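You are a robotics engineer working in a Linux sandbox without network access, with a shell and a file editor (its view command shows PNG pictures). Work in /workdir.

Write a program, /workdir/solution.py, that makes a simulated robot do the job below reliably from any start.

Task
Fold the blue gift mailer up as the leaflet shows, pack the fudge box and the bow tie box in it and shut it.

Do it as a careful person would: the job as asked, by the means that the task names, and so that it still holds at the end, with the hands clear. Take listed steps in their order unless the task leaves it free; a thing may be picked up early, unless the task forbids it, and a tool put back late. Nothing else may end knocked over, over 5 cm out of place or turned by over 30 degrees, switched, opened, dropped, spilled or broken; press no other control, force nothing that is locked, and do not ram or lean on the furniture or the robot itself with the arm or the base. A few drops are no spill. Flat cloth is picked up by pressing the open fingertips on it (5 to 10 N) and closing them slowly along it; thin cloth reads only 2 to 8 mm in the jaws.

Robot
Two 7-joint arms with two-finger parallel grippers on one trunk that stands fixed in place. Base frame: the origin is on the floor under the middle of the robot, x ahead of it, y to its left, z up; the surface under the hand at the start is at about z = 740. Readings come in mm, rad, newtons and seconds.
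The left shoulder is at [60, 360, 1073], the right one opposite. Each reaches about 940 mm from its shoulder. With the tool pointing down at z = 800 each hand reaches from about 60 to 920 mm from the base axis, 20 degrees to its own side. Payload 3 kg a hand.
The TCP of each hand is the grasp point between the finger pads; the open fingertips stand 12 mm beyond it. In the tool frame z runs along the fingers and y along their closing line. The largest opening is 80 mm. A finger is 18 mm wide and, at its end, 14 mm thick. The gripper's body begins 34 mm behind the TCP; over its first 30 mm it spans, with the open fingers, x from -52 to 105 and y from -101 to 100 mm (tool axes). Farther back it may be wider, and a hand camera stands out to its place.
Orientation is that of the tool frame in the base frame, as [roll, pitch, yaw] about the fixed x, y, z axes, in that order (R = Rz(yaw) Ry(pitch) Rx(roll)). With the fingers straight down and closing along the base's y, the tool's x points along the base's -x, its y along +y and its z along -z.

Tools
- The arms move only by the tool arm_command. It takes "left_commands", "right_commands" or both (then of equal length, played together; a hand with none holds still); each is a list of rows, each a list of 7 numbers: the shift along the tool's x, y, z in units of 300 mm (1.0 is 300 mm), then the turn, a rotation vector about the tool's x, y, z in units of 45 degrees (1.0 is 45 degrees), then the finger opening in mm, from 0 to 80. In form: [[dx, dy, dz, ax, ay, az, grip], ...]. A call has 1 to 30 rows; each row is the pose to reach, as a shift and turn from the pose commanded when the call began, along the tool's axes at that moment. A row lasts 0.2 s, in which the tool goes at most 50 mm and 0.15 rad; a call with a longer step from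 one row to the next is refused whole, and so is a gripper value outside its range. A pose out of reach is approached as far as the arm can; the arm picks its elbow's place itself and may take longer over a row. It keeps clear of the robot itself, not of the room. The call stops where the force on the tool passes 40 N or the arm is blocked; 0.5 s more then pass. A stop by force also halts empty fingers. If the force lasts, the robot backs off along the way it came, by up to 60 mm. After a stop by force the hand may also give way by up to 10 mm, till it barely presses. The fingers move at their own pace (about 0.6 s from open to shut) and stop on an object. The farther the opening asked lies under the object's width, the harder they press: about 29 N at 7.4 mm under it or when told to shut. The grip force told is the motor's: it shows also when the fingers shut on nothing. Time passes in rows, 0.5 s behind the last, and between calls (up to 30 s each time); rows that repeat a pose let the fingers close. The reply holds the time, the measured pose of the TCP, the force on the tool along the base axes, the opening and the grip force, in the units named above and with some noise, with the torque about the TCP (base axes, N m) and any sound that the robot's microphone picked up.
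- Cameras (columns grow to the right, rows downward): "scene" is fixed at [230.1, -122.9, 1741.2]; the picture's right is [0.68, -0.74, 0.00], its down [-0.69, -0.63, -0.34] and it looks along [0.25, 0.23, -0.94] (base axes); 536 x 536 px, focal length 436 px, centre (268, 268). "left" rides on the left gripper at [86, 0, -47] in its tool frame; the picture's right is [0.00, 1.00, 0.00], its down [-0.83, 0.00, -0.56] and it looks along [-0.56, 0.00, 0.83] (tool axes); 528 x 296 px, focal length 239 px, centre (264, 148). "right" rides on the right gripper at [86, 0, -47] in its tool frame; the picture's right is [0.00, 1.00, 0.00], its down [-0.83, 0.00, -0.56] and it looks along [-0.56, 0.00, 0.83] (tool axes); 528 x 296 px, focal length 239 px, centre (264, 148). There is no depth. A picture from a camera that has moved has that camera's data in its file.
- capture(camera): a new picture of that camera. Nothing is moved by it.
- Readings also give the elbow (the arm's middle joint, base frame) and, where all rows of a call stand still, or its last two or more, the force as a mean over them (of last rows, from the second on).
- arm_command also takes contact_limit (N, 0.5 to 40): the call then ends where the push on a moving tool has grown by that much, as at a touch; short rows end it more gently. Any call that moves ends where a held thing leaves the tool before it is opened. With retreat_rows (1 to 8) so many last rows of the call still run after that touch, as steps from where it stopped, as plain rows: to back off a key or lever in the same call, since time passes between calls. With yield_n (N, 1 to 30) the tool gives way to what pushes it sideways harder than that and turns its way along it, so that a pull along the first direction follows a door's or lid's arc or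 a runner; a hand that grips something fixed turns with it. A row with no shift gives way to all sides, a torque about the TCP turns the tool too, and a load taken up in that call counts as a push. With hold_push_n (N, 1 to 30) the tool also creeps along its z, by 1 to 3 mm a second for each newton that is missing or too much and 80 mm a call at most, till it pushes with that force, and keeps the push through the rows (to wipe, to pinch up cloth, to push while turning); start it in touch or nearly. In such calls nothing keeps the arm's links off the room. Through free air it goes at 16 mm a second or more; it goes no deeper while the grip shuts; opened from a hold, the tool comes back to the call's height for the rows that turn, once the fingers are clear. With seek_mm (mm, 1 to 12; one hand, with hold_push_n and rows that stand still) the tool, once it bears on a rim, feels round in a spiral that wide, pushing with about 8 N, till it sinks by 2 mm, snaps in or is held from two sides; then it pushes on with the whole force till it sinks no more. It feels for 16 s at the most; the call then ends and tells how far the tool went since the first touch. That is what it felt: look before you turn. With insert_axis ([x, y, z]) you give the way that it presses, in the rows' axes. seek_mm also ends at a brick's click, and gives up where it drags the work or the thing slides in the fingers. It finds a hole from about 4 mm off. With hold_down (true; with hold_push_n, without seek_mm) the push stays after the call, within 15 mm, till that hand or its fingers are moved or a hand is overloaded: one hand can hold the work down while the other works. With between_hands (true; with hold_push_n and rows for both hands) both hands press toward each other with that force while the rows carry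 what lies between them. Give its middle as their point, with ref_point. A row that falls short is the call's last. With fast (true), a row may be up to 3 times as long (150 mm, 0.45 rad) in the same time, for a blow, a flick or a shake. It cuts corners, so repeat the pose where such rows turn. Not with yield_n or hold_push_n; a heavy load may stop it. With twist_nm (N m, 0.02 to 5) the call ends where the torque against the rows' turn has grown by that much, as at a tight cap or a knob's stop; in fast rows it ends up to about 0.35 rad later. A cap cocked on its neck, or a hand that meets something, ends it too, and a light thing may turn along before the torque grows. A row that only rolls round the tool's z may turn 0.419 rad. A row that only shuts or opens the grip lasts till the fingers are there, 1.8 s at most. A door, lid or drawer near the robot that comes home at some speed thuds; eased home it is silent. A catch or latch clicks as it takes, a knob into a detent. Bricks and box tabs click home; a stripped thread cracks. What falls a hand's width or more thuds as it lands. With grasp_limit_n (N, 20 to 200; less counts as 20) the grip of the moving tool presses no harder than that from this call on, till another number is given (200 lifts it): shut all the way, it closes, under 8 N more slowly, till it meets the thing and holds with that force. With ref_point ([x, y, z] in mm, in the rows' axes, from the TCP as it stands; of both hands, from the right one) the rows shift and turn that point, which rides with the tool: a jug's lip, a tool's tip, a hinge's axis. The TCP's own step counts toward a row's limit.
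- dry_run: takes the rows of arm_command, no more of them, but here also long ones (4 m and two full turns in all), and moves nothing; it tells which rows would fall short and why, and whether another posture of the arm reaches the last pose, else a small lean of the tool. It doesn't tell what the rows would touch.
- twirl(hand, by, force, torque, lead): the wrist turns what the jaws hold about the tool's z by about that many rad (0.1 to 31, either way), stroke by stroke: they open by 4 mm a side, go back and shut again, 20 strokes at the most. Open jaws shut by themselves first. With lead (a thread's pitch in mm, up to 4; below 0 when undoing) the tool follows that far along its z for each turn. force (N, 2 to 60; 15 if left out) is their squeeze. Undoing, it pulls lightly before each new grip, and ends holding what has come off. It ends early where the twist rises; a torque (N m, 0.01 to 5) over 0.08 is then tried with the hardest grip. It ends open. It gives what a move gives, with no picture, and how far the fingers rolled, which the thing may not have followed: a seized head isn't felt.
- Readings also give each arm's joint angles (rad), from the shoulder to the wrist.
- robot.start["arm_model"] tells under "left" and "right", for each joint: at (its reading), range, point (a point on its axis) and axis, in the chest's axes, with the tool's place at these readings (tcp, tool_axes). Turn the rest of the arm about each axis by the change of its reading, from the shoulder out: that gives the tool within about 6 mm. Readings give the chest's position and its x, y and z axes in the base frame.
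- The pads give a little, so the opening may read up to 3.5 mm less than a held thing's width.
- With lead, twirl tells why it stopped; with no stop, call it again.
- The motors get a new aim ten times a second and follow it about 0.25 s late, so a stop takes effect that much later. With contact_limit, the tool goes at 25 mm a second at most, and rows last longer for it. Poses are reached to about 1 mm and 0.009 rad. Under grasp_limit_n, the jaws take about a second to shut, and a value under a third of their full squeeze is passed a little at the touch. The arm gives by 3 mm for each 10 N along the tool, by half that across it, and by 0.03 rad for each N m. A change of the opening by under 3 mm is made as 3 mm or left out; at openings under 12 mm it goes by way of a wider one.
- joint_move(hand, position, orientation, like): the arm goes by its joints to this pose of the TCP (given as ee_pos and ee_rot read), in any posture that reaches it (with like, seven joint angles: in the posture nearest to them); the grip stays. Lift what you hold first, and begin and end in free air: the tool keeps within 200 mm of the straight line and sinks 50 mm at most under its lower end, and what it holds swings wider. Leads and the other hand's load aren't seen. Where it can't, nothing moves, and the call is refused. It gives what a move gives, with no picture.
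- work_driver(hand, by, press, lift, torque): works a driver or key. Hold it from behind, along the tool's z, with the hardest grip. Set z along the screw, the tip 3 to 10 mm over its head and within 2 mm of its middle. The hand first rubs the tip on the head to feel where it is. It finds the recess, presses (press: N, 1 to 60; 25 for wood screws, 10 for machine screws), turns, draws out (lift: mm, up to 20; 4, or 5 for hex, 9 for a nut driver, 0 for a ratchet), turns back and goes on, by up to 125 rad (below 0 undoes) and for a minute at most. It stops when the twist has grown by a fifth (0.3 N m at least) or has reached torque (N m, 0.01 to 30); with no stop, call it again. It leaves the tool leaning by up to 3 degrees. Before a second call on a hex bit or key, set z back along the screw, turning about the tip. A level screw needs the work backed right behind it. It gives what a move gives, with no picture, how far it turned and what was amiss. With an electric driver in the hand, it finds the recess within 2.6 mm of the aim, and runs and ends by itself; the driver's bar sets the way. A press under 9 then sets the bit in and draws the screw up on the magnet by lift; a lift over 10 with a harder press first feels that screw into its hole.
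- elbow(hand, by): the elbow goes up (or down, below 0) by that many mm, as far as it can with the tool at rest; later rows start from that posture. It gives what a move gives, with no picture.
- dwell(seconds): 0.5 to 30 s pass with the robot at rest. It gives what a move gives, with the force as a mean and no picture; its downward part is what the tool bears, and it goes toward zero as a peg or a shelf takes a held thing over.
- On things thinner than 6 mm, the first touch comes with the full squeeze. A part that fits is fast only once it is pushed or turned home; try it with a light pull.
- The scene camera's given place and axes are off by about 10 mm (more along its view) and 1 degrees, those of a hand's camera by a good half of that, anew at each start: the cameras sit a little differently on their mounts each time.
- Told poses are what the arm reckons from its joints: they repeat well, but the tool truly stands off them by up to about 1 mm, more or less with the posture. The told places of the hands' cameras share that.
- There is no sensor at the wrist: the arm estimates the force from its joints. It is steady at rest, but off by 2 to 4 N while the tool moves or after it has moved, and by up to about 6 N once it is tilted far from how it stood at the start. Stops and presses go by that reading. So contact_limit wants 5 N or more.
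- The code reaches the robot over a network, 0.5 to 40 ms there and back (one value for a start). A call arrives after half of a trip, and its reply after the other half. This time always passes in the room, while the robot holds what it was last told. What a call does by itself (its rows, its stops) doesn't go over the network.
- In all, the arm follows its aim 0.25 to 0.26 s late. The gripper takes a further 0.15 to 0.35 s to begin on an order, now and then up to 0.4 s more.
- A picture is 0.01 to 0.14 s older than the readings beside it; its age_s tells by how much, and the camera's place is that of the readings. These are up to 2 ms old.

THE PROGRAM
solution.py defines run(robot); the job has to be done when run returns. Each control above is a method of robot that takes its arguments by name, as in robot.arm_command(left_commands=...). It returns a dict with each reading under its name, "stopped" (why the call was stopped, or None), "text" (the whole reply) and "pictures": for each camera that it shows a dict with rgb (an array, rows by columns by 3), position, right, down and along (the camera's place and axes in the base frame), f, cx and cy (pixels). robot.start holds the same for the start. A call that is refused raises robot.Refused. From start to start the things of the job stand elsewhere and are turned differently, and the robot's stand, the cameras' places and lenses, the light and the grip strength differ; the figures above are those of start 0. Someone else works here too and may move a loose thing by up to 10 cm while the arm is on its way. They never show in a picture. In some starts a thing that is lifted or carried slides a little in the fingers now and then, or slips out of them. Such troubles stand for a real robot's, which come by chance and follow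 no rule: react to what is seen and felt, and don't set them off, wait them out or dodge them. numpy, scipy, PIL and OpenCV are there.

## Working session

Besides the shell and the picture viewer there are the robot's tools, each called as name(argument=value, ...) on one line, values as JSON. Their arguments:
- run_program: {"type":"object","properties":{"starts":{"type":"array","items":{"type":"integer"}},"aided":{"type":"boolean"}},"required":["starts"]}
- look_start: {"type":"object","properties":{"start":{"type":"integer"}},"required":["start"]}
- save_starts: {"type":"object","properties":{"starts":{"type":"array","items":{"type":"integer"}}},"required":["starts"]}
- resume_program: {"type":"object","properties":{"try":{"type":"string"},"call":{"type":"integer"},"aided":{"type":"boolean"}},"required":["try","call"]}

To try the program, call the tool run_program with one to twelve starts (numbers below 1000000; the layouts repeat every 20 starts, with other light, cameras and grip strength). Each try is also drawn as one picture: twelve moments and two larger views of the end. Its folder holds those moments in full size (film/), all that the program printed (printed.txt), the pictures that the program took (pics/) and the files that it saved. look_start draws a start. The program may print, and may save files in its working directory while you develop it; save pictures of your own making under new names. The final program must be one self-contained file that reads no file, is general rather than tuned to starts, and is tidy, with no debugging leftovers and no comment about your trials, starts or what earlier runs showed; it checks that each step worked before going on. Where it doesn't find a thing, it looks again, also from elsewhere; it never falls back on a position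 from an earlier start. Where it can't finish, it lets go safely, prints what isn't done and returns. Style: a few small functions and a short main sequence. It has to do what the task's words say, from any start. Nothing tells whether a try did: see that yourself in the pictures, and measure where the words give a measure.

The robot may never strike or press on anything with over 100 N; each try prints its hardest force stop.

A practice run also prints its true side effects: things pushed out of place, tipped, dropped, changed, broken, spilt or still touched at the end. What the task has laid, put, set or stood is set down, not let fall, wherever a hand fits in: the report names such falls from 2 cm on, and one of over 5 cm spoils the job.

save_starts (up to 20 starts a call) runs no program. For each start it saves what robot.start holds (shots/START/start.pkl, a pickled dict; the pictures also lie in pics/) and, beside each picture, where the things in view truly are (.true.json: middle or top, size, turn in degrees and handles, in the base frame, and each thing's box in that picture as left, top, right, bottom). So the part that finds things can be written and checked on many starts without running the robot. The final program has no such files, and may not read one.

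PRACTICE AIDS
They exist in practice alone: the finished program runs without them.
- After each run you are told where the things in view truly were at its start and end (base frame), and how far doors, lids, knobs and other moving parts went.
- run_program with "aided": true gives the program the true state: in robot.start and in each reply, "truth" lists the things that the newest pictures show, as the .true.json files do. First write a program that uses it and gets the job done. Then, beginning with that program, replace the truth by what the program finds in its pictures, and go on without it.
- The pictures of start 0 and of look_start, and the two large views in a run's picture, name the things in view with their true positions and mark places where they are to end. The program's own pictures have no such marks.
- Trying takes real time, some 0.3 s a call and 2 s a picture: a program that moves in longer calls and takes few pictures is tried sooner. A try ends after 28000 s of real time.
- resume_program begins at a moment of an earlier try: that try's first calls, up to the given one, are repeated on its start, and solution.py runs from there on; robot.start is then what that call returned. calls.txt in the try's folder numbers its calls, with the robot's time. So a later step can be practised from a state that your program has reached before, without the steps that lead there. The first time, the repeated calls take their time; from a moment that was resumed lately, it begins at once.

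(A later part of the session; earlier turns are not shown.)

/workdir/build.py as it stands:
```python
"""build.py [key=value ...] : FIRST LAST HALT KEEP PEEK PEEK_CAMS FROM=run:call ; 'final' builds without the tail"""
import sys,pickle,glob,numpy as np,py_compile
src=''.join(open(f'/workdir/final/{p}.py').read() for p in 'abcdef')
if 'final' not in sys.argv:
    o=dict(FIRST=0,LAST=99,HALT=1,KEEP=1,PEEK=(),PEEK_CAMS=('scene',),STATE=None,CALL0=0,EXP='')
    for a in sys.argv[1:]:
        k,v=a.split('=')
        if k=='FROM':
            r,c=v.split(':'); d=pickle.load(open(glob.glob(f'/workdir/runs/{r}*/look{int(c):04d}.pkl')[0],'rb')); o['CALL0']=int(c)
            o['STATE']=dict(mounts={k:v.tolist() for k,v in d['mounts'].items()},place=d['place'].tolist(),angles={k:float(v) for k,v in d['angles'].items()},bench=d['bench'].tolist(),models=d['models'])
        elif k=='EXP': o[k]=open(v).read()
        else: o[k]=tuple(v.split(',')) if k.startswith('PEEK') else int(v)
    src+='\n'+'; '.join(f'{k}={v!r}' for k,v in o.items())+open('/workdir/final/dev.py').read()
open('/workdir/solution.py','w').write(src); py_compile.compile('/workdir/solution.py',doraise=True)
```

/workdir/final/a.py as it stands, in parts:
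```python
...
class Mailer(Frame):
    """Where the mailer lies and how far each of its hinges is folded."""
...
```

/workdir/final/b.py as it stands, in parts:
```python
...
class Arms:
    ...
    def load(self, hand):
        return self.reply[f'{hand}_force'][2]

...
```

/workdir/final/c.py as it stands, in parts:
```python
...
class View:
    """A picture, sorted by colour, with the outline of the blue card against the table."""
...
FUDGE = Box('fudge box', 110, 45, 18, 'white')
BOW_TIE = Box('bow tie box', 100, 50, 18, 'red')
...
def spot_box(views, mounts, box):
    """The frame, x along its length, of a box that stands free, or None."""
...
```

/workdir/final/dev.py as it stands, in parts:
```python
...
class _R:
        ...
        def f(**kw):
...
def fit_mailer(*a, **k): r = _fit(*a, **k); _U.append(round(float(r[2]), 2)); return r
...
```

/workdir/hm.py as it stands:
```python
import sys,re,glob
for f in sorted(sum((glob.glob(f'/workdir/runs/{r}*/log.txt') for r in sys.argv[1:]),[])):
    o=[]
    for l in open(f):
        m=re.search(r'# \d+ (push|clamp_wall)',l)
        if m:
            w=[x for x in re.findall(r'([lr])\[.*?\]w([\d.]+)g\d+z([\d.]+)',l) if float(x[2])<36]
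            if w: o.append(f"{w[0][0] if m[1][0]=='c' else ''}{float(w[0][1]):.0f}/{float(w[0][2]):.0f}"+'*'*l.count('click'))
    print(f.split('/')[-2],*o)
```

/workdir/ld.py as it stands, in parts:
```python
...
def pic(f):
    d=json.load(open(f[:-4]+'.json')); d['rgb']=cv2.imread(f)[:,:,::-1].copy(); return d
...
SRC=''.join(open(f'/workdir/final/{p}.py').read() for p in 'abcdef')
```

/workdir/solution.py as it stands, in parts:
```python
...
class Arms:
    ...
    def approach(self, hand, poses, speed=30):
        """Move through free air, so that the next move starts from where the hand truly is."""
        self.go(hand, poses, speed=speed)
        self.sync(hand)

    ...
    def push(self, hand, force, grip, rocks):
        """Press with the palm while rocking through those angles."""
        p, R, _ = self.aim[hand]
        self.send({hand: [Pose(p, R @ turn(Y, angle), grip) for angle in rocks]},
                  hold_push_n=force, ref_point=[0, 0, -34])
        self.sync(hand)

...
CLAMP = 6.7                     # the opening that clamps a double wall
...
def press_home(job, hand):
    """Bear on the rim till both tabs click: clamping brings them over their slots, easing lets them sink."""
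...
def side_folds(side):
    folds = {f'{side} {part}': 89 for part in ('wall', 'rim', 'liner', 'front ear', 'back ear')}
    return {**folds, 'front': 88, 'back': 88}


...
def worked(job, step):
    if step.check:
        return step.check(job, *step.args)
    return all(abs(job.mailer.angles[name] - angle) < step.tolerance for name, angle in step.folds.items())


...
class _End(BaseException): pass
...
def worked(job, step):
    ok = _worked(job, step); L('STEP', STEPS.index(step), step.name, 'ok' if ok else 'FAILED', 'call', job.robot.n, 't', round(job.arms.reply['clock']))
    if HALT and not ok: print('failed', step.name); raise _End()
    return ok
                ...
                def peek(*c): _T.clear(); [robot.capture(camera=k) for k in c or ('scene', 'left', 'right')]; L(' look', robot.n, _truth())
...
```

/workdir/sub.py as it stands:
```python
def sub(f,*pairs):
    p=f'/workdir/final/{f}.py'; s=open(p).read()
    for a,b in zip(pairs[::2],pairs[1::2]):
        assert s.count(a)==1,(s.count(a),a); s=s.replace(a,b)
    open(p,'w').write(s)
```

```bash
cd /workdir && python3 - <<'E'
from sub import sub
sub('e',"""(50, 88, 96, 42), (45, 62, 95.5, 36), (56, 40, 95.5, 28),
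                     (74, 33, 95.5, 26)])""","""(54, 87, 96, 42), (54, 62, 95.5, 36), (62, 42, 95.5, 28),
                     (72, 33, 95.5, 26)])""",
"""    arms.clicks = 0
    arms.approach(hand, [straddle""","""    arms.approach(hand, [straddle""",
"""    for _ in range(5):
        arms.push(hand, 26, CLAMP, [0] * 6 + [1, 2, 3, 2, 1, 0, -1, -2, -3, -2, -1, 0, 0])
        arms.push(hand, 26, CLAMP + 3.5, [0] * 8)
        if arms.clicks >= 2:
            break
""","""    for clamp in (CLAMP, 4, 0, 0, 0, 0):
        if not clamp:
            arms.push(hand, 3, clamp, [0] * 12)
        arms.push(hand, 26, clamp, [0] * 6 + [1, 2, 3, 2, 1, 0, -1, -2, -3, -2, -1, 0, 0])
        arms.push(hand, 26, CLAMP + 3.5, [0] * 8)
        if arms.clicks >= 2:
            break
""")
sub('f',"""def worked(job, step):
    if step.check:
        return step.check(job, *step.args)
    return all(abs(job.mailer.angles[name] - angle) < step.tolerance for name, angle in step.folds.items())
""","""def worked(job, step):
    folded = all(abs(job.mailer.angles[name] - angle) < step.tolerance for name, angle in step.folds.items())
    return folded and (not step.check or step.check(job, *step.args))
""",
"""    return {**folds, 'front': 88, 'back': 88}

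""","""    return {**folds, 'front': 88, 'back': 88}


def clicked(job):
    return job.arms.clicks > 0

""",
"side_folds('right')),","side_folds('right'), check=clicked),",
"side_folds('left')),","side_folds('left'), check=clicked),",
'''up to four times."""
''','''up to four times."""
    job.arms.clicks = 0
''')
E
git -C /workdir status 2>/dev/null | head -2; grep -n "ROLL_WAY = " -A3 runs/099_start35/solution.py 2>/dev/null; ls runs/099_start35 | head -20
cat > exp_ph.py <<'E'
press_home(job,'left'); peek('scene')
E
python3 build.py FROM=099_start35:334 EXP=exp_ph.py PEEK=push
```

```text
960:ROLL_WAY = np.array([(190, 85, 240, 56), (140, 112, 196, 62), (88, 118, 138, 48), (62, 104, 108, 40),
961-                     (54, 87, 96, 42), (54, 62, 95.5, 36), (62, 42, 95.5, 28),
962-                     (72, 33, 95.5, 26)])       # y and z of the inner finger, then of the outer
963-
calls.txt
film
film.png
log.txt
look0010.pkl
look0030.pkl
look0037.pkl
look0051.pkl
look0103.pkl
look0113.pkl
look0127.pkl
look0151.pkl
look0160.pkl
look0182.pkl
look0191.pkl
look0213.pkl
look0226.pkl
look0236.pkl
look0249.pkl
look0259.pkl
```

resume_program(try="099_start35", call=347, aided=true)

```text
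start 35: the program ran to its end; ended at 634 s after 19 calls; force stops 0; side effects: none; picture: runs/102_start35/film.png
truly, at the start (base frame, mm): blue gift mailer middle [443.0, -29.0, 741.0], turned -111.0 degrees; fudge box middle [507.0, -274.0, 749.0], turned 1.0 degrees; blue gift mailer inside top [447.0, -31.0, 743.0], turned -111.0 degrees; bow tie box middle [479.0, 362.0, 749.0], turned 79.0 degrees; blue gift mailer left inner wall middle [511.0, 153.0, 741.0], turned to 0.0 degrees (shut 90.0, open 0.0); blue gift mailer right lid wing middle [570.0, -189.0, 741.0], turned to 0.0 degrees (shut 90.0, open 0.0); blue gift mailer left wall top middle [499.0, 120.0, 741.0], turned to 0.0 degrees (shut 90.0, open 0.0); blue gift mailer right back ear middle [484.0, -167.0, 741.0], turned to 0.0 degrees (shut 90.0, open 0.0); blue gift mailer left outer wall middle [487.0, 88.0, 741.0], turned to -0.0 degrees (shut 90.0, open 0.0); blue gift mailer left front ear middle [402.0, 109.0, 741.0], turned to -0.0 degrees (shut 90.0, open 0.0); blue gift mailer left back ear middle [564.0, 48.0, 741.0], turned to 0.0 degrees (shut 90.0, open 0.0); blue gift mailer right inner wall middle [375.0, -211.0, 741.0], turned to 0.0 degrees (shut 90.0, open 0.0); blue gift mailer right wall top middle [387.0, -179.0, 741.0], turned to 0.0 degrees (shut 90.0, open 0.0); blue gift mailer lid middle [606.0, -91.0, 741.0], turned to -0.0 degrees (shut 90.0, open 0.0); blue gift mailer tuck flap middle [684.0, -120.0, 741.0], turned to 0.0 degrees (shut 90.0, open 0.0); blue gift mailer right outer wall middle [399.0, -146.0, 741.0], turned to -0.0 degrees (shut 90.0, open 0.0)
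truly, at the end (base frame, mm): blue gift mailer middle [452.0, 0.0, 741.0], turned -89.0 degrees; fudge box middle [463.0, -340.0, 749.0], turned 0.0 degrees; blue gift mailer inside top [456.0, 0.0, 743.0], turned -89.0 degrees; bow tie box middle [479.0, 362.0, 749.0], turned 79.0 degrees; blue gift mailer left lid wing middle [507.0, 106.0, 860.0], turned to 0.1 degrees (shut 90.0, open 0.0); blue gift mailer right lid wing middle [505.0, -103.0, 860.0], turned to 15.0 degrees (shut 90.0, open 0.0); blue gift mailer left wall top middle [450.0, 90.0, 805.0], turned to 89.5 degrees (shut 90.0, open 0.0); blue gift mailer right wall top middle [453.0, -90.0, 805.0], turned to 88.9 degrees (shut 90.0, open 0.0); blue gift mailer left outer wall middle [450.0, 94.0, 773.0], turned to 89.6 degrees (shut 90.0, open 0.0); blue gift mailer right outer wall middle [453.0, -93.0, 773.0], turned to 89.6 degrees (shut 90.0, open 0.0); blue gift mailer left front ear middle [418.0, 90.0, 772.0], turned to 89.5 degrees (shut 90.0, open 0.0); blue gift mailer left inner wall middle [450.0, 87.0, 774.0], turned to 89.8 degrees (shut 90.0, open 0.0); blue gift mailer right inner wall middle [453.0, -86.0, 774.0], turned to 90.5 degrees (shut 90.0, open 0.0); blue gift mailer left back ear middle [482.0, 91.0, 772.0], turned to 89.5 degrees (shut 90.0, open 0.0); blue gift mailer right back ear middle [485.0, -89.0, 772.0], turned to 89.5 degrees (shut 90.0, open 0.0); blue gift mailer tuck flap middle [509.0, 1.0, 942.0], turned to 0.7 degrees (shut 90.0, open 0.0)
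truly, parts that move: blue gift mailer left inner wall turns from 90 (shut) to 0 (open) degrees: 0 at the start, 0 to 110 on the way, 89.8 at the end; blue gift mailer right lid wing turns from 90 (shut) to 0 (open) degrees: 0 at the start, 0 to 15 on the way, 15 at the end; blue gift mailer left wall top turns from 90 (shut) to 0 (open) degrees: 0 at the start, -0.4 to 99.2 on the way, 89.5 at the end; blue gift mailer right back ear turns from 90 (shut) to 0 (open) degrees: 0 at the start, 0 to 89.5 on the way, 89.5 at the end; blue gift mailer left outer wall turns from 90 (shut) to 0 (open) degrees: -0 at the start, -0 to 90.4 on the way, 89.6 at the end; blue gift mailer left front ear turns from 90 (shut) to 0 (open) degrees: -0 at the start, -0 to 90.2 on the way, 89.5 at the end; blue gift mailer left back ear turns from 90 (shut) to 0 (open) degrees: 0 at the start, 0 to 90.2 on the way, 89.5 at the end; blue gift mailer right inner wall turns from 90 (shut) to 0 (open) degrees: 0 at the start, 0 to 90.5 on the way, 90.5 at the end
```

```bash
cd /workdir && python3 lg.py 102_start35 -v 0 999 | cut -c1-200 | head -40
```

```text
# 335  l[-2,4,4]w9.8g8z27.3 r[2,1,7]w2.8g20z40.7
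# 336 push:280<press_home:1005<<module>:1 l[-3,9,28]w9.5g8z19.9 r[2,1,7]w2.8g20z40.7 click,click
peek [452.0,0.0] 1 t0 ba=89 fr=88 Lbe=90 Lfe=90 Lli=90 Lwa=90 Lri=90 Rbe=90 Rli=90 Rwa=90 Rri=89
# 338 push:280<press_home:1006<<module>:1 l[-3,9,26]w10.6g1z19.9 r[2,1,7]w2.8g20z40.7
peek [452.0,0.0] 1 t0 ba=89 fr=88 Lbe=90 Lfe=90 Lli=90 Lwa=90 Lri=90 Rbe=90 Rli=90 Rwa=90 Rri=89
# 340 push:280<press_home:1011<<module>:1 l[-2,8,24]w19.6g0z19.9 r[2,1,7]w2.8g20z40.7
peek [452.0,0.0] 1 t0 ba=89 fr=88 Lbe=90 Lfe=90 Lli=90 Lwa=90 Lri=90 Rbe=90 Rli=90 Rwa=90 Rri=89
# 342 shift:262<let_go:303<release:562 l[-2,6,18]w19.6g0z19.9 r[2,1,7]w2.8g20z40.7
# 343 shift:262<let_go:306<release:562 l[2,2,-2]w19.6g0z26.2 r[1,1,7]w2.8g20z40.6
# 344 shift:262<let_go:307<release:562 l[1,0,-1]w19.6g0z136.3 r[1,0,6]w2.8g20z40.6
# 345 posture:289<stage:559<release:563 l[0,0,0]w19.6g0z209.5 r[1,-2,6]w2.8g20z40.7
# 346 posture:291<stage:559<release:563 l[1,0,0]w19.6g0z210.1 r[1,0,6]w2.8g20z40.7
# 347 shift:262<let_go:303<release:562 l[1,0,0]w19.6g0z210.1 r[1,0,-2]w3.1g2z40.6
# 348 grip:266<let_go:305<release:562 l[1,1,-1]w19.6g0z210.1 r[1,0,-2]w40.0g0z40.6
# 349 shift:262<let_go:306<release:562 l[1,1,0]w19.6g0z210.1 r[-2,0,-2]w40.0g0z52.9
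# 350 shift:262<let_go:307<release:562 l[1,1,0]w19.6g0z210.1 r[0,1,-2]w40.0g0z150.1
# 351 posture:289<stage:559<release:563 l[0,2,0]w19.6g0z210.5 r[-1,0,0]w40.0g0z210.3
# 352 posture:291<stage:559<release:563 l[0,1,-1]w19.6g0z210.6 r[-1,0,0]w40.0g0z210.1
look 353 [452.0,0.0] 1 t0 Lbe=90 Lfe=90 Lli=90 Lwa=90 Lri=90 Rbe=90 Rli=90 Rwi=15 Rwa=90 Rri=89
```

```bash
cd /workdir && python3 hm.py 100; tail -22 runs/100_start35/calls.txt | cut -c1-150
```

```text
100_start35 l20/30 l18/29 l15/28 l12/26 11/22 11/22 11/22 10/22 10/22 10/22 10/22 11/22 10/22 11/22
383 598.8 s capture
384 602.3 s arm_command
385 602.3 s capture
386 602.3 s capture
387 602.4 s capture
388 605.9 s arm_command
389 605.9 s capture
390 605.9 s capture
391 605.9 s capture
392 610.2 s arm_command
393 612.4 s arm_command
394 617.1 s arm_command
395 619.2 s arm_command
396 623.5 s arm_command
397 625.6 s arm_command
398 629.9 s arm_command
399 632.0 s arm_command
400 637.0 s arm_command
401 639.1 s arm_command
402 639.1 s capture
403 639.3 s capture
404 639.5 s capture
```

resume_program(try="100_start35", call=393, aided=true)

```text
start 35: the program ran to its end; ended at 655 s after 29 calls; force stops 0; side effects: none; picture: runs/103_start35/film.png
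truly, at the start (base frame, mm): blue gift mailer middle [443.0, -29.0, 741.0], turned -111.0 degrees; fudge box middle [507.0, -274.0, 749.0], turned 1.0 degrees; blue gift mailer inside top [447.0, -31.0, 743.0], turned -111.0 degrees; bow tie box middle [479.0, 362.0, 749.0], turned 79.0 degrees; blue gift mailer left inner wall middle [511.0, 153.0, 741.0], turned to 0.0 degrees (shut 90.0, open 0.0); blue gift mailer right lid wing middle [570.0, -189.0, 741.0], turned to 0.0 degrees (shut 90.0, open 0.0); blue gift mailer left wall top middle [499.0, 120.0, 741.0], turned to 0.0 degrees (shut 90.0, open 0.0); blue gift mailer right back ear middle [484.0, -167.0, 741.0], turned to 0.0 degrees (shut 90.0, open 0.0); blue gift mailer left outer wall middle [487.0, 88.0, 741.0], turned to -0.0 degrees (shut 90.0, open 0.0); blue gift mailer left front ear middle [402.0, 109.0, 741.0], turned to -0.0 degrees (shut 90.0, open 0.0); blue gift mailer left back ear middle [564.0, 48.0, 741.0], turned to 0.0 degrees (shut 90.0, open 0.0); blue gift mailer right inner wall middle [375.0, -211.0, 741.0], turned to 0.0 degrees (shut 90.0, open 0.0); blue gift mailer right wall top middle [387.0, -179.0, 741.0], turned to 0.0 degrees (shut 90.0, open 0.0); blue gift mailer lid middle [606.0, -91.0, 741.0], turned to -0.0 degrees (shut 90.0, open 0.0); blue gift mailer tuck flap middle [684.0, -120.0, 741.0], turned to 0.0 degrees (shut 90.0, open 0.0); blue gift mailer right outer wall middle [399.0, -146.0, 741.0], turned to -0.0 degrees (shut 90.0, open 0.0)
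truly, at the end (base frame, mm): blue gift mailer middle [452.0, 1.0, 741.0], turned -89.0 degrees; fudge box middle [463.0, -340.0, 749.0], turned 0.0 degrees; blue gift mailer inside top [456.0, 1.0, 743.0], turned -89.0 degrees; bow tie box middle [479.0, 362.0, 749.0], turned 79.0 degrees; blue gift mailer left lid wing middle [508.0, 107.0, 860.0], turned to 0.1 degrees (shut 90.0, open 0.0); blue gift mailer right lid wing middle [506.0, -103.0, 860.0], turned to 15.0 degrees (shut 90.0, open 0.0); blue gift mailer left wall top middle [450.0, 91.0, 805.0], turned to 89.6 degrees (shut 90.0, open 0.0); blue gift mailer right wall top middle [454.0, -89.0, 805.0], turned to 88.8 degrees (shut 90.0, open 0.0); blue gift mailer left outer wall middle [450.0, 94.0, 773.0], turned to 89.6 degrees (shut 90.0, open 0.0); blue gift mailer right outer wall middle [454.0, -93.0, 773.0], turned to 89.6 degrees (shut 90.0, open 0.0); blue gift mailer left front ear middle [418.0, 90.0, 772.0], turned to 89.5 degrees (shut 90.0, open 0.0); blue gift mailer left inner wall middle [450.0, 87.0, 774.0], turned to 89.7 degrees (shut 90.0, open 0.0); blue gift mailer right inner wall middle [454.0, -86.0, 774.0], turned to 90.5 degrees (shut 90.0, open 0.0); blue gift mailer left back ear middle [482.0, 91.0, 772.0], turned to 89.5 degrees (shut 90.0, open 0.0); blue gift mailer right back ear middle [486.0, -89.0, 772.0], turned to 89.5 degrees (shut 90.0, open 0.0); blue gift mailer tuck flap middle [510.0, 2.0, 942.0], turned to 0.7 degrees (shut 90.0, open 0.0)
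truly, parts that move: blue gift mailer left inner wall turns from 90 (shut) to 0 (open) degrees: 0 at the start, 0 to 109.7 on the way, 89.7 at the end; blue gift mailer right lid wing turns from 90 (shut) to 0 (open) degrees: 0 at the start, 0 to 15 on the way, 15 at the end; blue gift mailer left wall top turns from 90 (shut) to 0 (open) degrees: 0 at the start, -0.4 to 99.1 on the way, 89.6 at the end; blue gift mailer right back ear turns from 90 (shut) to 0 (open) degrees: 0 at the start, 0 to 89.5 on the way, 89.5 at the end; blue gift mailer left outer wall turns from 90 (shut) to 0 (open) degrees: -0 at the start, -0 to 90.4 on the way, 89.6 at the end; blue gift mailer left front ear turns from 90 (shut) to 0 (open) degrees: -0 at the start, -0 to 90.2 on the way, 89.5 at the end; blue gift mailer left back ear turns from 90 (shut) to 0 (open) degrees: 0 at the start, 0 to 90.1 on the way, 89.5 at the end; blue gift mailer right inner wall turns from 90 (shut) to 0 (open) degrees: 0 at the start, 0 to 90.5 on the way, 90.5 at the end
```

```bash
cd /workdir && python3 lg.py 103_start35 -v 0 999 | cut -c1-200 | grep -v "release" | head -50
```

```text
# 335  l[-4,8,29]w11.2g3z21.9 r[2,1,6]w2.8g20z41.4
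# 336 push:280<press_home:1005<<module>:1 l[-1,8,26]w10.6g10z21.9 r[1,1,6]w2.8g20z41.4
peek [453.0,1.0] 1 t0 ba=88 fr=88 Lbe=90 Lfe=90 Lli=108 Lwa=90 Lri=70 Rbe=90 Rli=90 Rwa=90 Rri=89
# 338 push:280<press_home:1006<<module>:1 l[-1,8,27]w10.4g19z21.9 r[1,1,6]w2.8g20z41.4
peek [453.0,1.0] 1 t0 ba=88 fr=88 Lbe=90 Lfe=90 Lli=109 Lwa=90 Lri=69 Rbe=90 Rli=90 Rwa=90 Rri=89
# 340 push:280<press_home:1005<<module>:1 l[-1,7,25]w10.1g20z22.0 r[1,1,6]w2.8g20z41.4
peek [453.0,1.0] 1 t0 ba=88 fr=88 Lbe=90 Lfe=90 Lli=110 Lwa=90 Lri=69 Rbe=90 Rli=90 Rwa=90 Rri=89
# 342 push:280<press_home:1006<<module>:1 l[-3,7,26]w10.9g2z21.9 r[1,1,6]w2.8g20z41.4
peek [453.0,1.0] 1 t0 ba=88 fr=88 Lbe=90 Lfe=90 Lli=109 Lwa=90 Lri=69 Rbe=90 Rli=90 Rwa=90 Rri=89
# 344 push:280<press_home:1004<<module>:1 l[4,4,4]w9.2g20z21.9 r[0,-1,7]w2.8g20z41.4
peek [453.0,1.0] 1 t0 ba=88 fr=88 Lbe=90 Lfe=90 Lli=107 Lwa=90 Lri=74 Rbe=90 Rli=90 Rwa=90 Rri=89
# 346 push:280<press_home:1005<<module>:1 l[-4,8,24]w9.5g20z20.0 r[1,-1,6]w2.8g20z41.4 click,click
peek [453.0,1.0] 1 t0 ba=89 fr=88 Lbe=90 Lfe=90 Lli=93 Lwa=90 Lri=87 Rbe=90 Rli=90 Rwa=90 Rri=89
# 348 push:280<press_home:1006<<module>:1 l[-2,8,28]w10.6g0z19.7 r[1,-1,6]w2.8g21z41.4
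peek [453.0,1.0] 1 t0 ba=89 fr=88 Lbe=90 Lfe=90 Lli=90 Lwa=90 Lri=90 Rbe=90 Rli=90 Rwa=90 Rri=89
# 350 push:280<press_home:1011<<module>:1 l[0,6,24]w19.6g0z19.7 r[1,-1,6]w2.8g20z41.4
peek [453.0,1.0] 1 t0 ba=89 fr=88 Lbe=90 Lfe=90 Lli=90 Lwa=90 Lri=90 Rbe=90 Rli=90 Rwa=90 Rri=89
look 363 [452.0,1.0] 1 t0 Lbe=90 Lfe=90 Lli=90 Lwa=90 Lri=90 Rbe=90 Rli=90 Rwi=15 Rwa=90 Rri=89
```

```bash
cd /workdir && cat final/c.py | sed -n 1,140p; cat ld.py; python3 lg.py 099_start33 | tail -12 | cut -c1-250
```

```text
# ---------------------------------------------------------------- pictures

COLOURS = {'blue': (0.40, 0.46), 'mat': (0.25, -0.07), 'wood': (-0.25, -0.33),
           'white': (0.02, 0.03), 'red': (-0.8, 0.0)}       # log G/R and log B/G
MOUNT_ERROR = {'scene': (10, 10, 20, 1, 1, 1), 'left': (6, 6, 10, 0.6, 0.6, 0.6),
               'right': (6, 6, 10, 0.6, 0.6, 0.6)}


def sort_colours(rgb):
    """A mask for each known colour, with the camera's colour cast taken out."""
    chroma = np.log((rgb[..., 1:] + 3) / (rgb[..., :2] + 3))
    known = np.float32(list(COLOURS.values()))
    for _ in range(3):
        nearest = np.square(chroma[..., None, :] - known).sum(-1).argmin(-1)
        masks = {name: nearest == i for i, name in enumerate(COLOURS)}
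        casts = [np.median(chroma[masks[name]], 0) - COLOURS[name]
                 for name in ('blue', 'mat', 'wood') if masks[name].sum() > 2000]
        chroma -= np.mean(casts, 0) if casts else 0
    masks['white'] &= morph(masks['blue'], cv2.MORPH_DILATE, 5) == 0        # blue and wood blur to grey
    return masks


def morph(mask, kind, size):
    return cv2.morphologyEx(np.uint8(mask), kind, cv2.getStructuringElement(cv2.MORPH_ELLIPSE, (size, size)))


class View:
    """A picture, sorted by colour, with the outline of the blue card against the table."""

    def __init__(self, camera, picture):
        self.camera, self.picture = camera, picture
        self.rgb = cv2.GaussianBlur(np.float32(picture['rgb']), (0, 0), 0.7)
        self.masks = sort_colours(self.rgb)
        self.table = self.masks['mat'] | self.masks['wood']
        self.outline, self.outward = self.find_outline()

    def find_outline(self):
        blue = morph(morph(self.masks['blue'], cv2.MORPH_CLOSE, 5), cv2.MORPH_OPEN, 3)
        contours = cv2.findContours(blue, cv2.RETR_EXTERNAL, cv2.CHAIN_APPROX_NONE)[0]
        points = np.vstack([np.zeros((0, 2), int)] + [c[::2, 0] for c in contours if len(c) > 40])
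        slope = np.dstack(np.gradient(cv2.GaussianBlur(np.float32(blue), (0, 0), 2))[::-1])
        outward = -slope[points[:, 1], points[:, 0]]
        outward /= np.linalg.norm(outward, axis=1, keepdims=True) + 1e-9
        lines = points[:, None] + outward[:, None] * np.arange(-2.75, 5, 0.5)[:, None]
        keep = self.at(self.table, lines[:, -4:]).all(1) & self.at(self.masks['blue'], lines[:, :3]).all(1)
        light = cv2.GaussianBlur(np.float32(self.picture['rgb']) ** 2.2, (0, 0), 0.7)
        green, blue = (map_coordinates(light[..., i], lines[keep].T[::-1], order=1).T for i in (1, 2))
        excess = blue - green * (blue[:, -4:].sum(1) / (green[:, -4:].sum(1) + 1))[:, None]
        share = np.clip(excess[:, 3:-4] / np.maximum(excess[:, 1:3].mean(1), 1)[:, None], 0, 1)
        return points[keep] + outward[keep] * (share.sum(1) / 2 - 1.5)[:, None], outward[keep]

    @staticmethod
    def at(image, pixels):
        """The image's values at those pixels, and zero outside it."""
        u, v = np.moveaxis(np.rint(pixels).astype(int) + 1, -1, 0)
        return np.pad(image, 1)[v.clip(0, image.shape[0] + 1), u.clip(0, image.shape[1] + 1)]

    def stand(self, mount):
        """The camera's place and axes, corrected for how it sits on its mount."""
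        axes = np.transpose([self.picture[key] for key in ('right', 'down', 'along')])
        return self.picture['position'] + axes @ mount[:3], axes @ turn(mount[3:], 1)

    def project(self, points, mount):
        position, axes = self.stand(mount)
        rays = (points - position) @ axes
        centre = self.picture['cx'] - 0.5, self.picture['cy'] - 0.5
        return self.picture['f'] * rays[..., :2] / np.maximum(rays[..., 2:], 20) + centre

    def match(self, faces, mount):
        """For each outline point: the ends of the model's nearest outer edge, and how far off it is."""
        corners = self.project(np.vstack(faces), mount)
        rings = np.split(np.arange(len(corners)), np.cumsum([len(face) for face in faces])[:-1])
        rings = [ring if cv2.contourArea(np.float32(corners[ring]), True) > 0 else ring[::-1] for ring in rings]
        covered = np.zeros(self.table.shape, np.uint8)
        for ring in rings:
            cv2.fillPoly(covered, [np.int32(corners[ring] * 16)], 1, shift=4)
        ends = np.vstack([np.c_[ring, np.roll(ring, -1)] for ring in rings]).repeat(40, 0)
        a, b = corners[ends.T]
        spots = a + (b - a) * np.resize(np.linspace(0.01, 0.99, 40), len(a))[:, None]
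        normals = edge_normals(a, b)
        outer = self.at(covered, spots + 2 * normals) == 0
        tree = cKDTree(np.c_[spots, 5 * normals][outer])
        distance, index = tree.query(np.c_[self.outline, 5 * self.outward])
        return ends[outer][index], distance

    def offsets(self, faces, mount, ends):
        a, b = self.project(np.vstack(faces), mount)[ends.T]
        return ((self.outline - a) * edge_normals(a, b)).sum(1)


def edge_normals(a, b):
    along = (b - a) / (np.linalg.norm(b - a, axis=1, keepdims=True) + 1e-9)
    return np.c_[along[:, 1], -along[:, 0]]


def fit_mailer(views, guess, slack, mounts, calibrate=False):
    """Fit the mailer's place and hinges, and if asked the cameras' mounts, to the outlines.

    slack tells how far hinges may be from the guess. Gives the mailer, the mounts and the
    share of the outlines that the fit leaves unexplained.
    """
    start = np.r_[guess.place, list(guess.angles.values()), np.concatenate([mounts[c] for c in MOUNT_ERROR])]
    spread = np.r_[40, 40, 15, [slack.get(name, 0) for name in PANELS],
                   calibrate * np.concatenate(list(MOUNT_ERROR.values()))]
    basis = np.diag(spread)[spread > 0]

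    def unpack(state):
        place, angles, rest = np.split(start + state @ basis, [3, 3 + len(PANELS)])
        return Mailer(place, dict(zip(PANELS, angles))), dict(zip(MOUNT_ERROR, rest.reshape(-1, 6)))

    def offsets(state, matches):
        mailer, mounts = unpack(state)
        faces = mailer.faces()
        return np.concatenate([view.offsets(faces, mounts[view.camera], ends)
                               for view, (ends, _) in zip(views, matches)])

    state = np.zeros(len(basis))
    for reach in (20, 15, 10, 8, 6, 4, 3, 2, 1.5, 1, 1, 1):
        mailer, mounts = unpack(state)
        matches = [view.match(mailer.faces(), mounts[view.camera]) for view in views]
        distance = np.concatenate([far for _, far in matches])
        now = offsets(state, matches)
        slope = np.array([(offsets(state + 1e-3 * step, matches) - now) / 1e-3 for step in np.eye(len(state))])
        weight = (distance < 4 + 2.5 * reach) / (reach ** 2 + now ** 2) / 3
        state -= np.linalg.solve(slope * weight @ slope.T + np.eye(len(state)), slope * weight @ now + state)
    unexplained = (distance > 6.5) | (np.abs(now) > 2.5)
    return (*unpack(state), unexplained.mean() if len(now) > 60 else 1.0)


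def search_mailer(views, angles, mounts):
    """The place on a coarse grid at which the mailer covers the most blue and the least table."""
    grid = np.mgrid[280:760:14, -320:320:14, 0:1].reshape(3, -1).T
    best = []
    for yaw in range(-96, 97, 8):
        points = Mailer((0, 0, yaw), angles).samples() + grid[:, None]
        score = sum(view.at(np.int8(view.masks['blue']) - view.table,
                            view.project(points, mounts[view.camera])).sum(1) for view in views)
        best.append((score.max(), *grid[score.argmax(), :2], yaw))
    return Mailer(max(best)[1:], angles)

import json,glob,pickle,cv2,numpy as np
np.set_printoptions(precision=2,suppress=True,linewidth=200)
def pic(f):
    d=json.load(open(f[:-4]+'.json')); d['rgb']=cv2.imread(f)[:,:,::-1].copy(); return d
def start(i):
    s=pickle.load(open(f'/workdir/shots/{i}/start.pkl','rb')); T={}
    for f in glob.glob(f'/workdir/shots/{i}/**/*.true.json',recursive=True):
        d=json.load(open(f))
        for t in (d if isinstance(d,list) else d.get('things',[])): T[t['name']]=t
    return s,T
SRC=''.join(open(f'/workdir/final/{p}.py').read() for p in 'abcdef')
099_start33 bench [450.  -0.  -0.] 0:73 1:123 2:147 3:171 4:203 5:235 6:248 7:270 8:336 9:386 10:413 11:440 12:468 13:501 14!:540 14:569 15:593 16:625 | err [(-0.2, 2.6), (-1.1, 0.9), (-1.0, 0.5)] misfit 0.12
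    # 522 pack:1111 l[-1, 1, 1]w43.7g0z35.1 r[1, -1, -1]w80.2g0z210.3  stopped in row 18 (left hand): the held thing left the tool; the commanded pose is  
    TROUBLE stopped in row 18 (left hand): the held thing left the tool; the commanded pose is now the measured one 
    [453.0, 0.0] -3 t0 ba=89 fr=89 Lli=85 Lwi=91 Lwa=90 Lri=95 li=-69 Rwi=91 Rwa=90 Rri=89 fl=62
    look 540 [0.0] err [1.8, 0.1, 0.1] [453.0, 0.0] -3 t0 ba=89 fr=89 Lli=85 Lwi=91 Lwa=90 Lri=95 li=-69 Rli=91 Rwi=91 Rwa=90 Rri=89 fl=62 | off: Lli+4 Lri-6 li-3
    # 606 shut_lid:1160 l[-2, 5, 6]w70.3g0z63.6 r[1, 1, 4]w59.7g0z88.8  stopped in row 13 (right hand): the force on the tool passed its limit at 51 N (th 
    TROUBLE stopped in row 13 (right hand): the force on the tool passed its limit at 51 N (the readings are from after the stop); the commanded pose is n 
    [425.0, 4.0] 7 t0 ba=90 fr=89 Lbe=90 Lli=85 Lwi=110 Lwa=90 Lri=95 li=68 Rfe=90 Rli=91 Rwi=91 Rwa=90 Rri=88 fl=103
```

```bash
cd /workdir && sed -n 140,175p final/c.py; grep -n "WORK_ROOM\|LIFT\b" final/a.py; cat > t_spot.py <<'E'
from ld import *
exec(SRC)
import sys
from multiprocessing import Pool
def one(f):
    d=pickle.load(open(f,'rb'))
    if not d['pics'] or len(d['pics'])<3: return None
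    V=[View(k,p) for k,p in d['pics'].items()]; o=[]
    for b,n in((FUDGE,'fudge box'),(BOW_TIE,'bow tie box')):
        s=spot_box(V,d['mounts'],b); t=d['truth'].get(n)
        o.append('-' if s is None else ('?%d,%d'%tuple(s.origin[:2]) if not t else '%d'%np.linalg.norm(s.origin[:2]-t['centre'][:2])))
    return '/'.join(o)
with Pool(8) as P:
    for r in sorted(glob.glob('runs/09[249]*')):
        print(r[5:],*[x for x in P.map(one,sorted(glob.glob(r+'/look*.pkl'))) if x])
E
nproc; time python3 t_spot.py
```

```text
Box = namedtuple('Box', 'name length width height colour')
FUDGE = Box('fudge box', 110, 45, 18, 'white')
BOW_TIE = Box('bow tie box', 100, 50, 18, 'red')
PLAN = np.mgrid[150:820:2.5, -680:680:2.5, 0:1][..., 0].transpose(1, 2, 0)


def patches(view, mount, colour, height):
    """The borders of the patches of one colour, laid on a level plane."""
    plan = view.at(view.masks[colour], view.project(PLAN + (TABLE + height) * Z, mount))
    plan = morph(morph(plan, cv2.MORPH_CLOSE, 7), cv2.MORPH_OPEN, 5)
    contours = cv2.findContours(plan, cv2.RETR_EXTERNAL, cv2.CHAIN_APPROX_SIMPLE)[0]
    return [np.float32(PLAN[c[:, 0, 1], c[:, 0, 0], :2]) for c in contours]


def spot_box(views, mounts, box):
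    """The frame, x along its length, of a box that stands free, or None."""
    ring = np.clip([(*cs(a), 1) for a in range(0, 360, 10)], -0.7, 0.7) / 0.7
    ring *= (box.length / 2 + 18, box.width / 2 + 22, box.height)
    found = []
    for view in views:
        for border in patches(view, mounts[view.camera], box.colour, 0.75 * box.height):
            centre, size, yaw = cv2.minAreaRect(border)
            spot = Frame(*centre, yaw + 90 * (size[0] < size[1]))
            miss = abs(max(size) - box.length) + max(abs(min(size) - box.width) - 10, 0)
            around = view.project(spot.world(ring), mounts[view.camera])
            free, same = (view.at(mask, around).mean()
                          for mask in (view.table | view.masks['blue'], view.masks[box.colour]))
            if miss < 22 and free > 0.8 and same < 0.1:
                found.append((miss + 12 * (view.camera == 'scene'), *spot.place))
    return Frame(*min(found)[1:]) if found else None


22:WORK_ROOM = 305.0               # what the hands need to either side of the mailer
23:LIFT = 15.0                     # how high over the table a box is carried
2
092_start0 3/- -/- -/- -/- -/- -/- -/- -/- -/- -/- -/- -/- -/- -/- -/- -/- 7/- -/5 -/6 -/-
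092_start17 -/- -/- -/- -/3 -/- -/- -/- -/3 -/3 -/- -/- -/- -/3 -/3 -/3 -/3 -/3 -/- -/- -/- -/-
092_start23 7/- -/- 8/- -/- 7/- -/- 7/- -/- 7/- -/-
092_start26 -/- -/- -/- -/- -/2 -/2 -/2 -/2 -/2 -/2 -/2 -/2 -/2 -/2 -/2 -/2 6/2 -/4 -/- -/-
094_start21
094_start22
094_start25
094_start27
094_start28
094_start43
099_start21
099_start30
099_start31
099_start33
099_start34
099_start35
real	0m18.673s
user	0m34.246s
sys	0m1.723s
```

```bash
cd /workdir && ls runs/099_start33/pics | tail -8; cat > t_lid.py <<'E'
from ld import *
exec(SRC)
d=pickle.load(open('runs/099_start33/look0625.pkl','rb'))
fs=sorted(glob.glob('runs/099_start33/pics/*.png'))[-3:]
V=[View(f.split('_')[-1][:-4],pic(f)) for f in fs]
for v in V: v.picture.update({k:np.array(v.picture[k]) for k in('position',)})
pl,an=d['prior']; folds=d['folds']; print({k:round(an[k]) for k in folds},folds,{n[17:]:t['now'] for n,t in d['truth'].items() if 'now' in t and ('lid' in n or 'flap' in n)}, d['truth']['blue gift mailer']['centre'] if 'blue gift mailer' in d['truth'] else '')
slack={**{n:3 if abs(a)>3 else .5 for n,a in an.items()},**dict.fromkeys(folds,12)}
for k in(1,.66,.5,.33,0):
    g=Mailer(pl,{**an,**{n:an[n]+k*(a-an[n]) for n,a in folds.items()}})
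    m,_,u=fit_mailer(V,g,slack,d['mounts']); print(k,round(u,3),m.place,{n:round(m.angles[n]) for n in folds})
E
python3 t_lid.py; grep -h "^STEP 16" -B1 runs/09*/log.txt | grep look | cut -c1-230
```

```text
648_right.json
648_right.png
662_scene.json
662_scene.png
663_left.json
663_left.png
664_right.json
664_right.png
{'lid': 30, 'flap': 64} {'lid': 90, 'flap': 89} {'': 67.9} [425.0, 2.0, 742.0]
1 0.121 [427.22   2.33   7.28] {'lid': 90, 'flap': 89}
0.66 0.044 [427.73   2.44   7.31] {'lid': 67, 'flap': 93}
0.5 0.044 [427.75   2.44   7.31] {'lid': 67, 'flap': 93}
0.33 0.044 [427.78   2.45   7.3 ] {'lid': 67, 'flap': 93}
0 0.165 [427.37   2.32   7.15] {'lid': 36, 'flap': 51}
 look 528 [0.0, 0.14] err [0.6, 0.4, -0.2] [450.0, -5.0] -2 t0 ba=91 fr=89 Lli=91 Lwi=89 Lwa=90 Lri=88 li=91 Rli=91 Rwi=89 Rwa=90 Rri=88 fl=88 | off: Lwi-6 Rwi-3
 look 545 [0.0, 0.12] err [0.8, 1.1, -0.3] [467.0, 2.0] 2 t0 ba=91 fr=89 Lli=90 Lwi=89 Lwa=90 Lri=89 li=91 Rli=90 Rwi=89 Rwa=90 Rri=89 fl=89 | off: Lwi-4
 look 622 [0.0, 0.14] err [-0.2, -1.2, -0.4] [395.0, 2.0] -34 t0 ba=91 fr=89 Lli=86 Lwi=89 Lwa=90 Lri=94 li=91 Rli=91 Rwi=89 Rwa=90 Rri=89 fl=89 | off: fr+4 Lli+3 Lwi-3 Lri-5
 look 534 [0.0, 0.14] err [-0.5, 0.4, -0.4] [429.0, -6.0] 0 t0 ba=91 fr=89 Lli=91 Lwi=89 Lwa=90 Lri=88 li=90 Rli=91 Rwi=89 Rwa=90 Rri=88 fl=90 | off: fr+3 Rwi-3
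 look 533 [0.0, 0.19] err [0.9, -0.3, 0.5] [456.0, 0.0] 1 t0 ba=91 fr=89 Lli=88 Lwi=89 Lwa=90 Lri=91 li=91 Rli=91 Rwi=89 Rwa=90 Rri=89 fl=89 | off: fr+4 Lwi-5
 look 535 [0.0, 0.1] err [1.1, -0.3, -0.5] [430.0, -4.0] 1 t0 ba=91 fr=89 Lli=92 Lwi=89 Lwa=90 Lri=88 li=91 Rli=91 Rwi=89 Rwa=90 Rri=89 fl=89 | off: 
 look 559 [0.0, 0.16] err [0.7, 0.5, 0.4] [439.0, 3.0] 2 t0 ba=91 fr=89 Lli=91 Lwi=92 Lwa=90 Lri=89 li=91 Rli=91 Rwi=91 Rwa=90 Rri=89 fl=88 | off: fr+4
 look 552 [0.01, 0.16] err [0.3, 0.2, -0.2] [449.0, 0.0] 2 t0 ba=91 fr=89 Lli=85 Lwi=90 Lwa=90 Lri=95 li=90 Rli=91 Rwi=90 Rwa=90 Rri=88 fl=89 | off: Lli+4 Lri-6
 look 555 [0.01, 0.15] err [1.0, -0.0, -0.5] [450.0, 0.0] -2 t0 ba=91 fr=89 Lli=85 Lwi=92 Lwa=90 Lri=95 li=91 Rli=90 Rwi=90 Rwa=90 Rri=89 fl=89 | off: fr+5 Lli+4 Lri-6
 look 543 [0.0, 0.14] err [1.1, -0.1, 0.4] [429.0, -1.0] 3 t0 ba=91 fr=89 Lli=85 Lwi=91 Lwa=90 Lri=95 li=89 Rfe=90 Rli=91 Rwi=91 Rwa=90 Rri=88 fl=90 | off: fr+4 Lli+4 Lri-6
 look 625 [0.12, 0.16] err [2.2, 0.3, 0.3] [425.0, 2.0] 7 t0 ba=90 fr=89 Lbe=90 Lli=85 Lwi=91 Lwa=90 Lri=95 li=68 Rfe=90 Rwi=91 Rwa=90 Rri=88 fl=103 | off: fr+4 Lli+4 Lri-6 li+22 fl-14
 look 561 [0.0, 0.12] err [1.5, -0.1, -0.6] [431.0, -1.0] -2 t0 ba=91 fr=89 Lli=85 Lwi=91 Lwa=90 Lri=95 li=91 Rli=91 Rwi=91 Rwa=90 Rri=88 fl=88 | off: Lli+4 Lri-6
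```

```bash
cd /workdir && grep -n "class Mailer" -A22 final/a.py && grep -n "look(\[" final/*.py && cat fake.py
```

```text
128:class Mailer(Frame):
129-    """Where the mailer lies and how far each of its hinges is folded."""
130-
131-    def __init__(self, place, angles=None):
132-        super().__init__(*place)
133-        self.angles = {**dict.fromkeys(PANELS, 0.0), **(angles or {})}
134-
135-    def faces(self):
136-        """Each panel's corners in the base frame."""
137-        moves, faces = {None: (self.R, self.origin)}, []
138-        for name, panel in PANELS.items():
139-            R, t = moves[panel.parent]
140-            Q = R @ turn(panel.axis, self.angles[name])
141-            moves[name] = Q, t + (R - Q) @ panel.pivot
142-            faces.append(panel.corners @ Q.T + moves[name][1])
143-        return faces
144-
145-    def samples(self):
146-        """Points spread over all panels."""
147-        return np.vstack([corners.mean(0) + k * (rim - corners.mean(0))
148-                          for corners in self.faces()
149-                          for k, rim in ((0.4, corners), (0.85, corners),
150-                                         (0.85, (corners + np.roll(corners, 1, 0)) / 2))])
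final/e.py:81:    pad = pad_poses(job.look(['right']), (FLOOR_X, 10), X, 90)
final/e.py:129:    job.look([hand])
final/e.py:156:    mailer = job.look(['right'])
final/e.py:190:    arms, mailer = job.arms, job.look([hand])
final/e.py:199:        mailer = job.look([hand], {f'{hand} wall': 50, f'{hand} rim': 5, f'{hand} liner': 16})
final/f.py:18:    job.look([hand])
final/f.py:36:    arms, mailer = job.arms, job.look(['right'])
final/f.py:69:    job.look([OTHER[hand]])
final/f.py:91:    arms, mailer = job.arms, job.look(['right'])
final/f.py:109:    arms, mailer = job.arms, job.look(['right'])
"""dry run of all steps on a kinematic stand-in: python errors, reach, floor room"""
import sys
exec(''.join(open(f'/workdir/final/{p}.py').read() for p in 'abcdef'))
import pickle; sys.path.insert(0,'dev'); import model
np.set_printoptions(precision=1,suppress=True,linewidth=200)
S=pickle.load(open('shots/12/start.pkl','rb'))
class Fake:
    class Refused(Exception): pass
    def __init__(s): s.start=S; s.r=dict(S); s.log=[]
    def get(s,h): return np.array(s.r[h+'_ee_pos']),Rotation.from_euler('xyz',s.r[h+'_ee_rot']).as_matrix()
    def put(s,h,p,R,g):
        s.r=dict(s.r); s.r[h+'_ee_pos']=p; s.r[h+'_ee_rot']=Rotation.from_matrix(R).as_euler('xyz'); s.r[h+'_width']=g
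    def rec(s): s.log.append({h:(*s.get(h),s.r[h+'_width']) for h in HANDS})
    def arm_command(s,**k):
        st={h:s.get(h) for h in HANDS if h+'_commands' in k}; n=len(k[next(iter(st))+'_commands']); assert 0<n<=30,n
        for i in range(n):
            for h,(p,R) in st.items():
                r=np.array(k[h+'_commands'][i]); a,A=s.get(h); b,B=p+R@r[:3]*300,R@turn(r[3:6],45); assert np.linalg.norm(b-a)<=50 and np.linalg.norm(rotvec(A.T@B))<=.15 and 0<=r[6]<=80
                s.put(h,b,B,{0:2.9,39:44,44:49}.get(r[6],r[6]))
            s.rec()
        s.r['heard']='click, click' if 'hold_push_n' in k else None; return s.r
    def dwell(s,**k): return s.r
    def joint_move(s,hand,position,orientation,like):
        R=Rotation.from_euler('xyz',orientation).as_matrix(); e=arm_points(S['arm_model'][hand],like)[0]+S['chest position']-position
        if np.linalg.norm(e)>3: print('  ik miss',hand,e)
        s.put(hand,np.array(position),R,s.r[hand+'_width']); return s.r
Arms.bear=lambda *a,**k:None; Job.capture=lambda *a:None; Job.locate=lambda *a:True
Job.find=lambda s,box:Frame(*s.bench.world((0,350*(1 if box is BOW_TIE else -1),0))[:2],40)
def main(place,start=None):
    f=Fake(); job=Job(f); job.bench=Frame(*place); job.mailer=Mailer(start or np.add(place,(20,0,0))); job.look(); print(place,start)
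    for st in STEPS[:1 if start else 99]:
        f.log=[]; st.action(job,*st.args); job.mailer=Mailer(place,{**job.mailer.angles,**st.folds}); job.look()
        reach={h:max(np.linalg.norm(l[h][0]-210*l[h][1][:,2]-(60,360*SIDE[h],1073)) for l in f.log) for h in HANDS}; room=0; low=99; hh=[]
        for l in f.log:
            for h in HANDS:
                for n,v in model.hand(l[h][2]).items():
                    P=job.bench.local(v@l[h][1].T+l[h][0]); room=max([room,*np.abs(P[P[:,2]<26,1])])
                    if n[0]!='f': low=min(low,P[:,2].min())
        if 'hh' in sys.argv:
            for l in f.log[::3]:
                if np.linalg.norm(l['left'][0]-l['right'][0])<330: hh+=[r for r in model.report(l['left'],None,l['right'],8) if '/H.' in r]
        print(f"  {st.name[:28]:28} reach {reach['left']:.0f} {reach['right']:.0f} room {room:.0f} low {low:.0f}",sorted(hh,key=lambda r:int(r.split()[1]))[:2])
if __name__=='__main__':
    main((535,-50,-12)); main((535,-50,-12),(628,-5,-66)); main((425,0,0),(419,-171,32))
    for h in HANDS:
        print(h,[(sp,round(arm_angles(S['arm_model'][h],SIDE[h],np.array([450,330*SIDE[h],-250]),tool(sp),55)[6],1)) for sp in (-120,-60,0,60,120)])
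```

```bash
cd /workdir && cat > t_mv.py <<'E'
from ld import *
for r in sorted(glob.glob('runs/09[249]*')):
    fs=sorted(glob.glob(r+'/look*.pkl')); o=[]
    log=open(r+'/log.txt').read()
    import re
    for f in fs:
        n=int(f[-8:-4]); m=re.search(rf'# {n-2} overlook:\d+<look:\d+<(\w+)',log)
        if not m or m[1]=='pack': continue
        d=pickle.load(open(f,'rb')); e=d['place']-d['prior'][0]
        if np.abs(e/(4,4,2)).max()>1: o.append(f'{m[1]}@{n}{e.round(1).tolist()}')
    print(r[5:],*o)
E
python3 t_mv.py | cut -c1-300
```

```text
092_start0
092_start17
092_start23
092_start26
094_start21
094_start22
094_start25
094_start27
094_start28
094_start43
099_start21
099_start30
099_start31
099_start33 shut_lid@603[-22.4, 5.9, 13.7]
099_start34
099_start35
```

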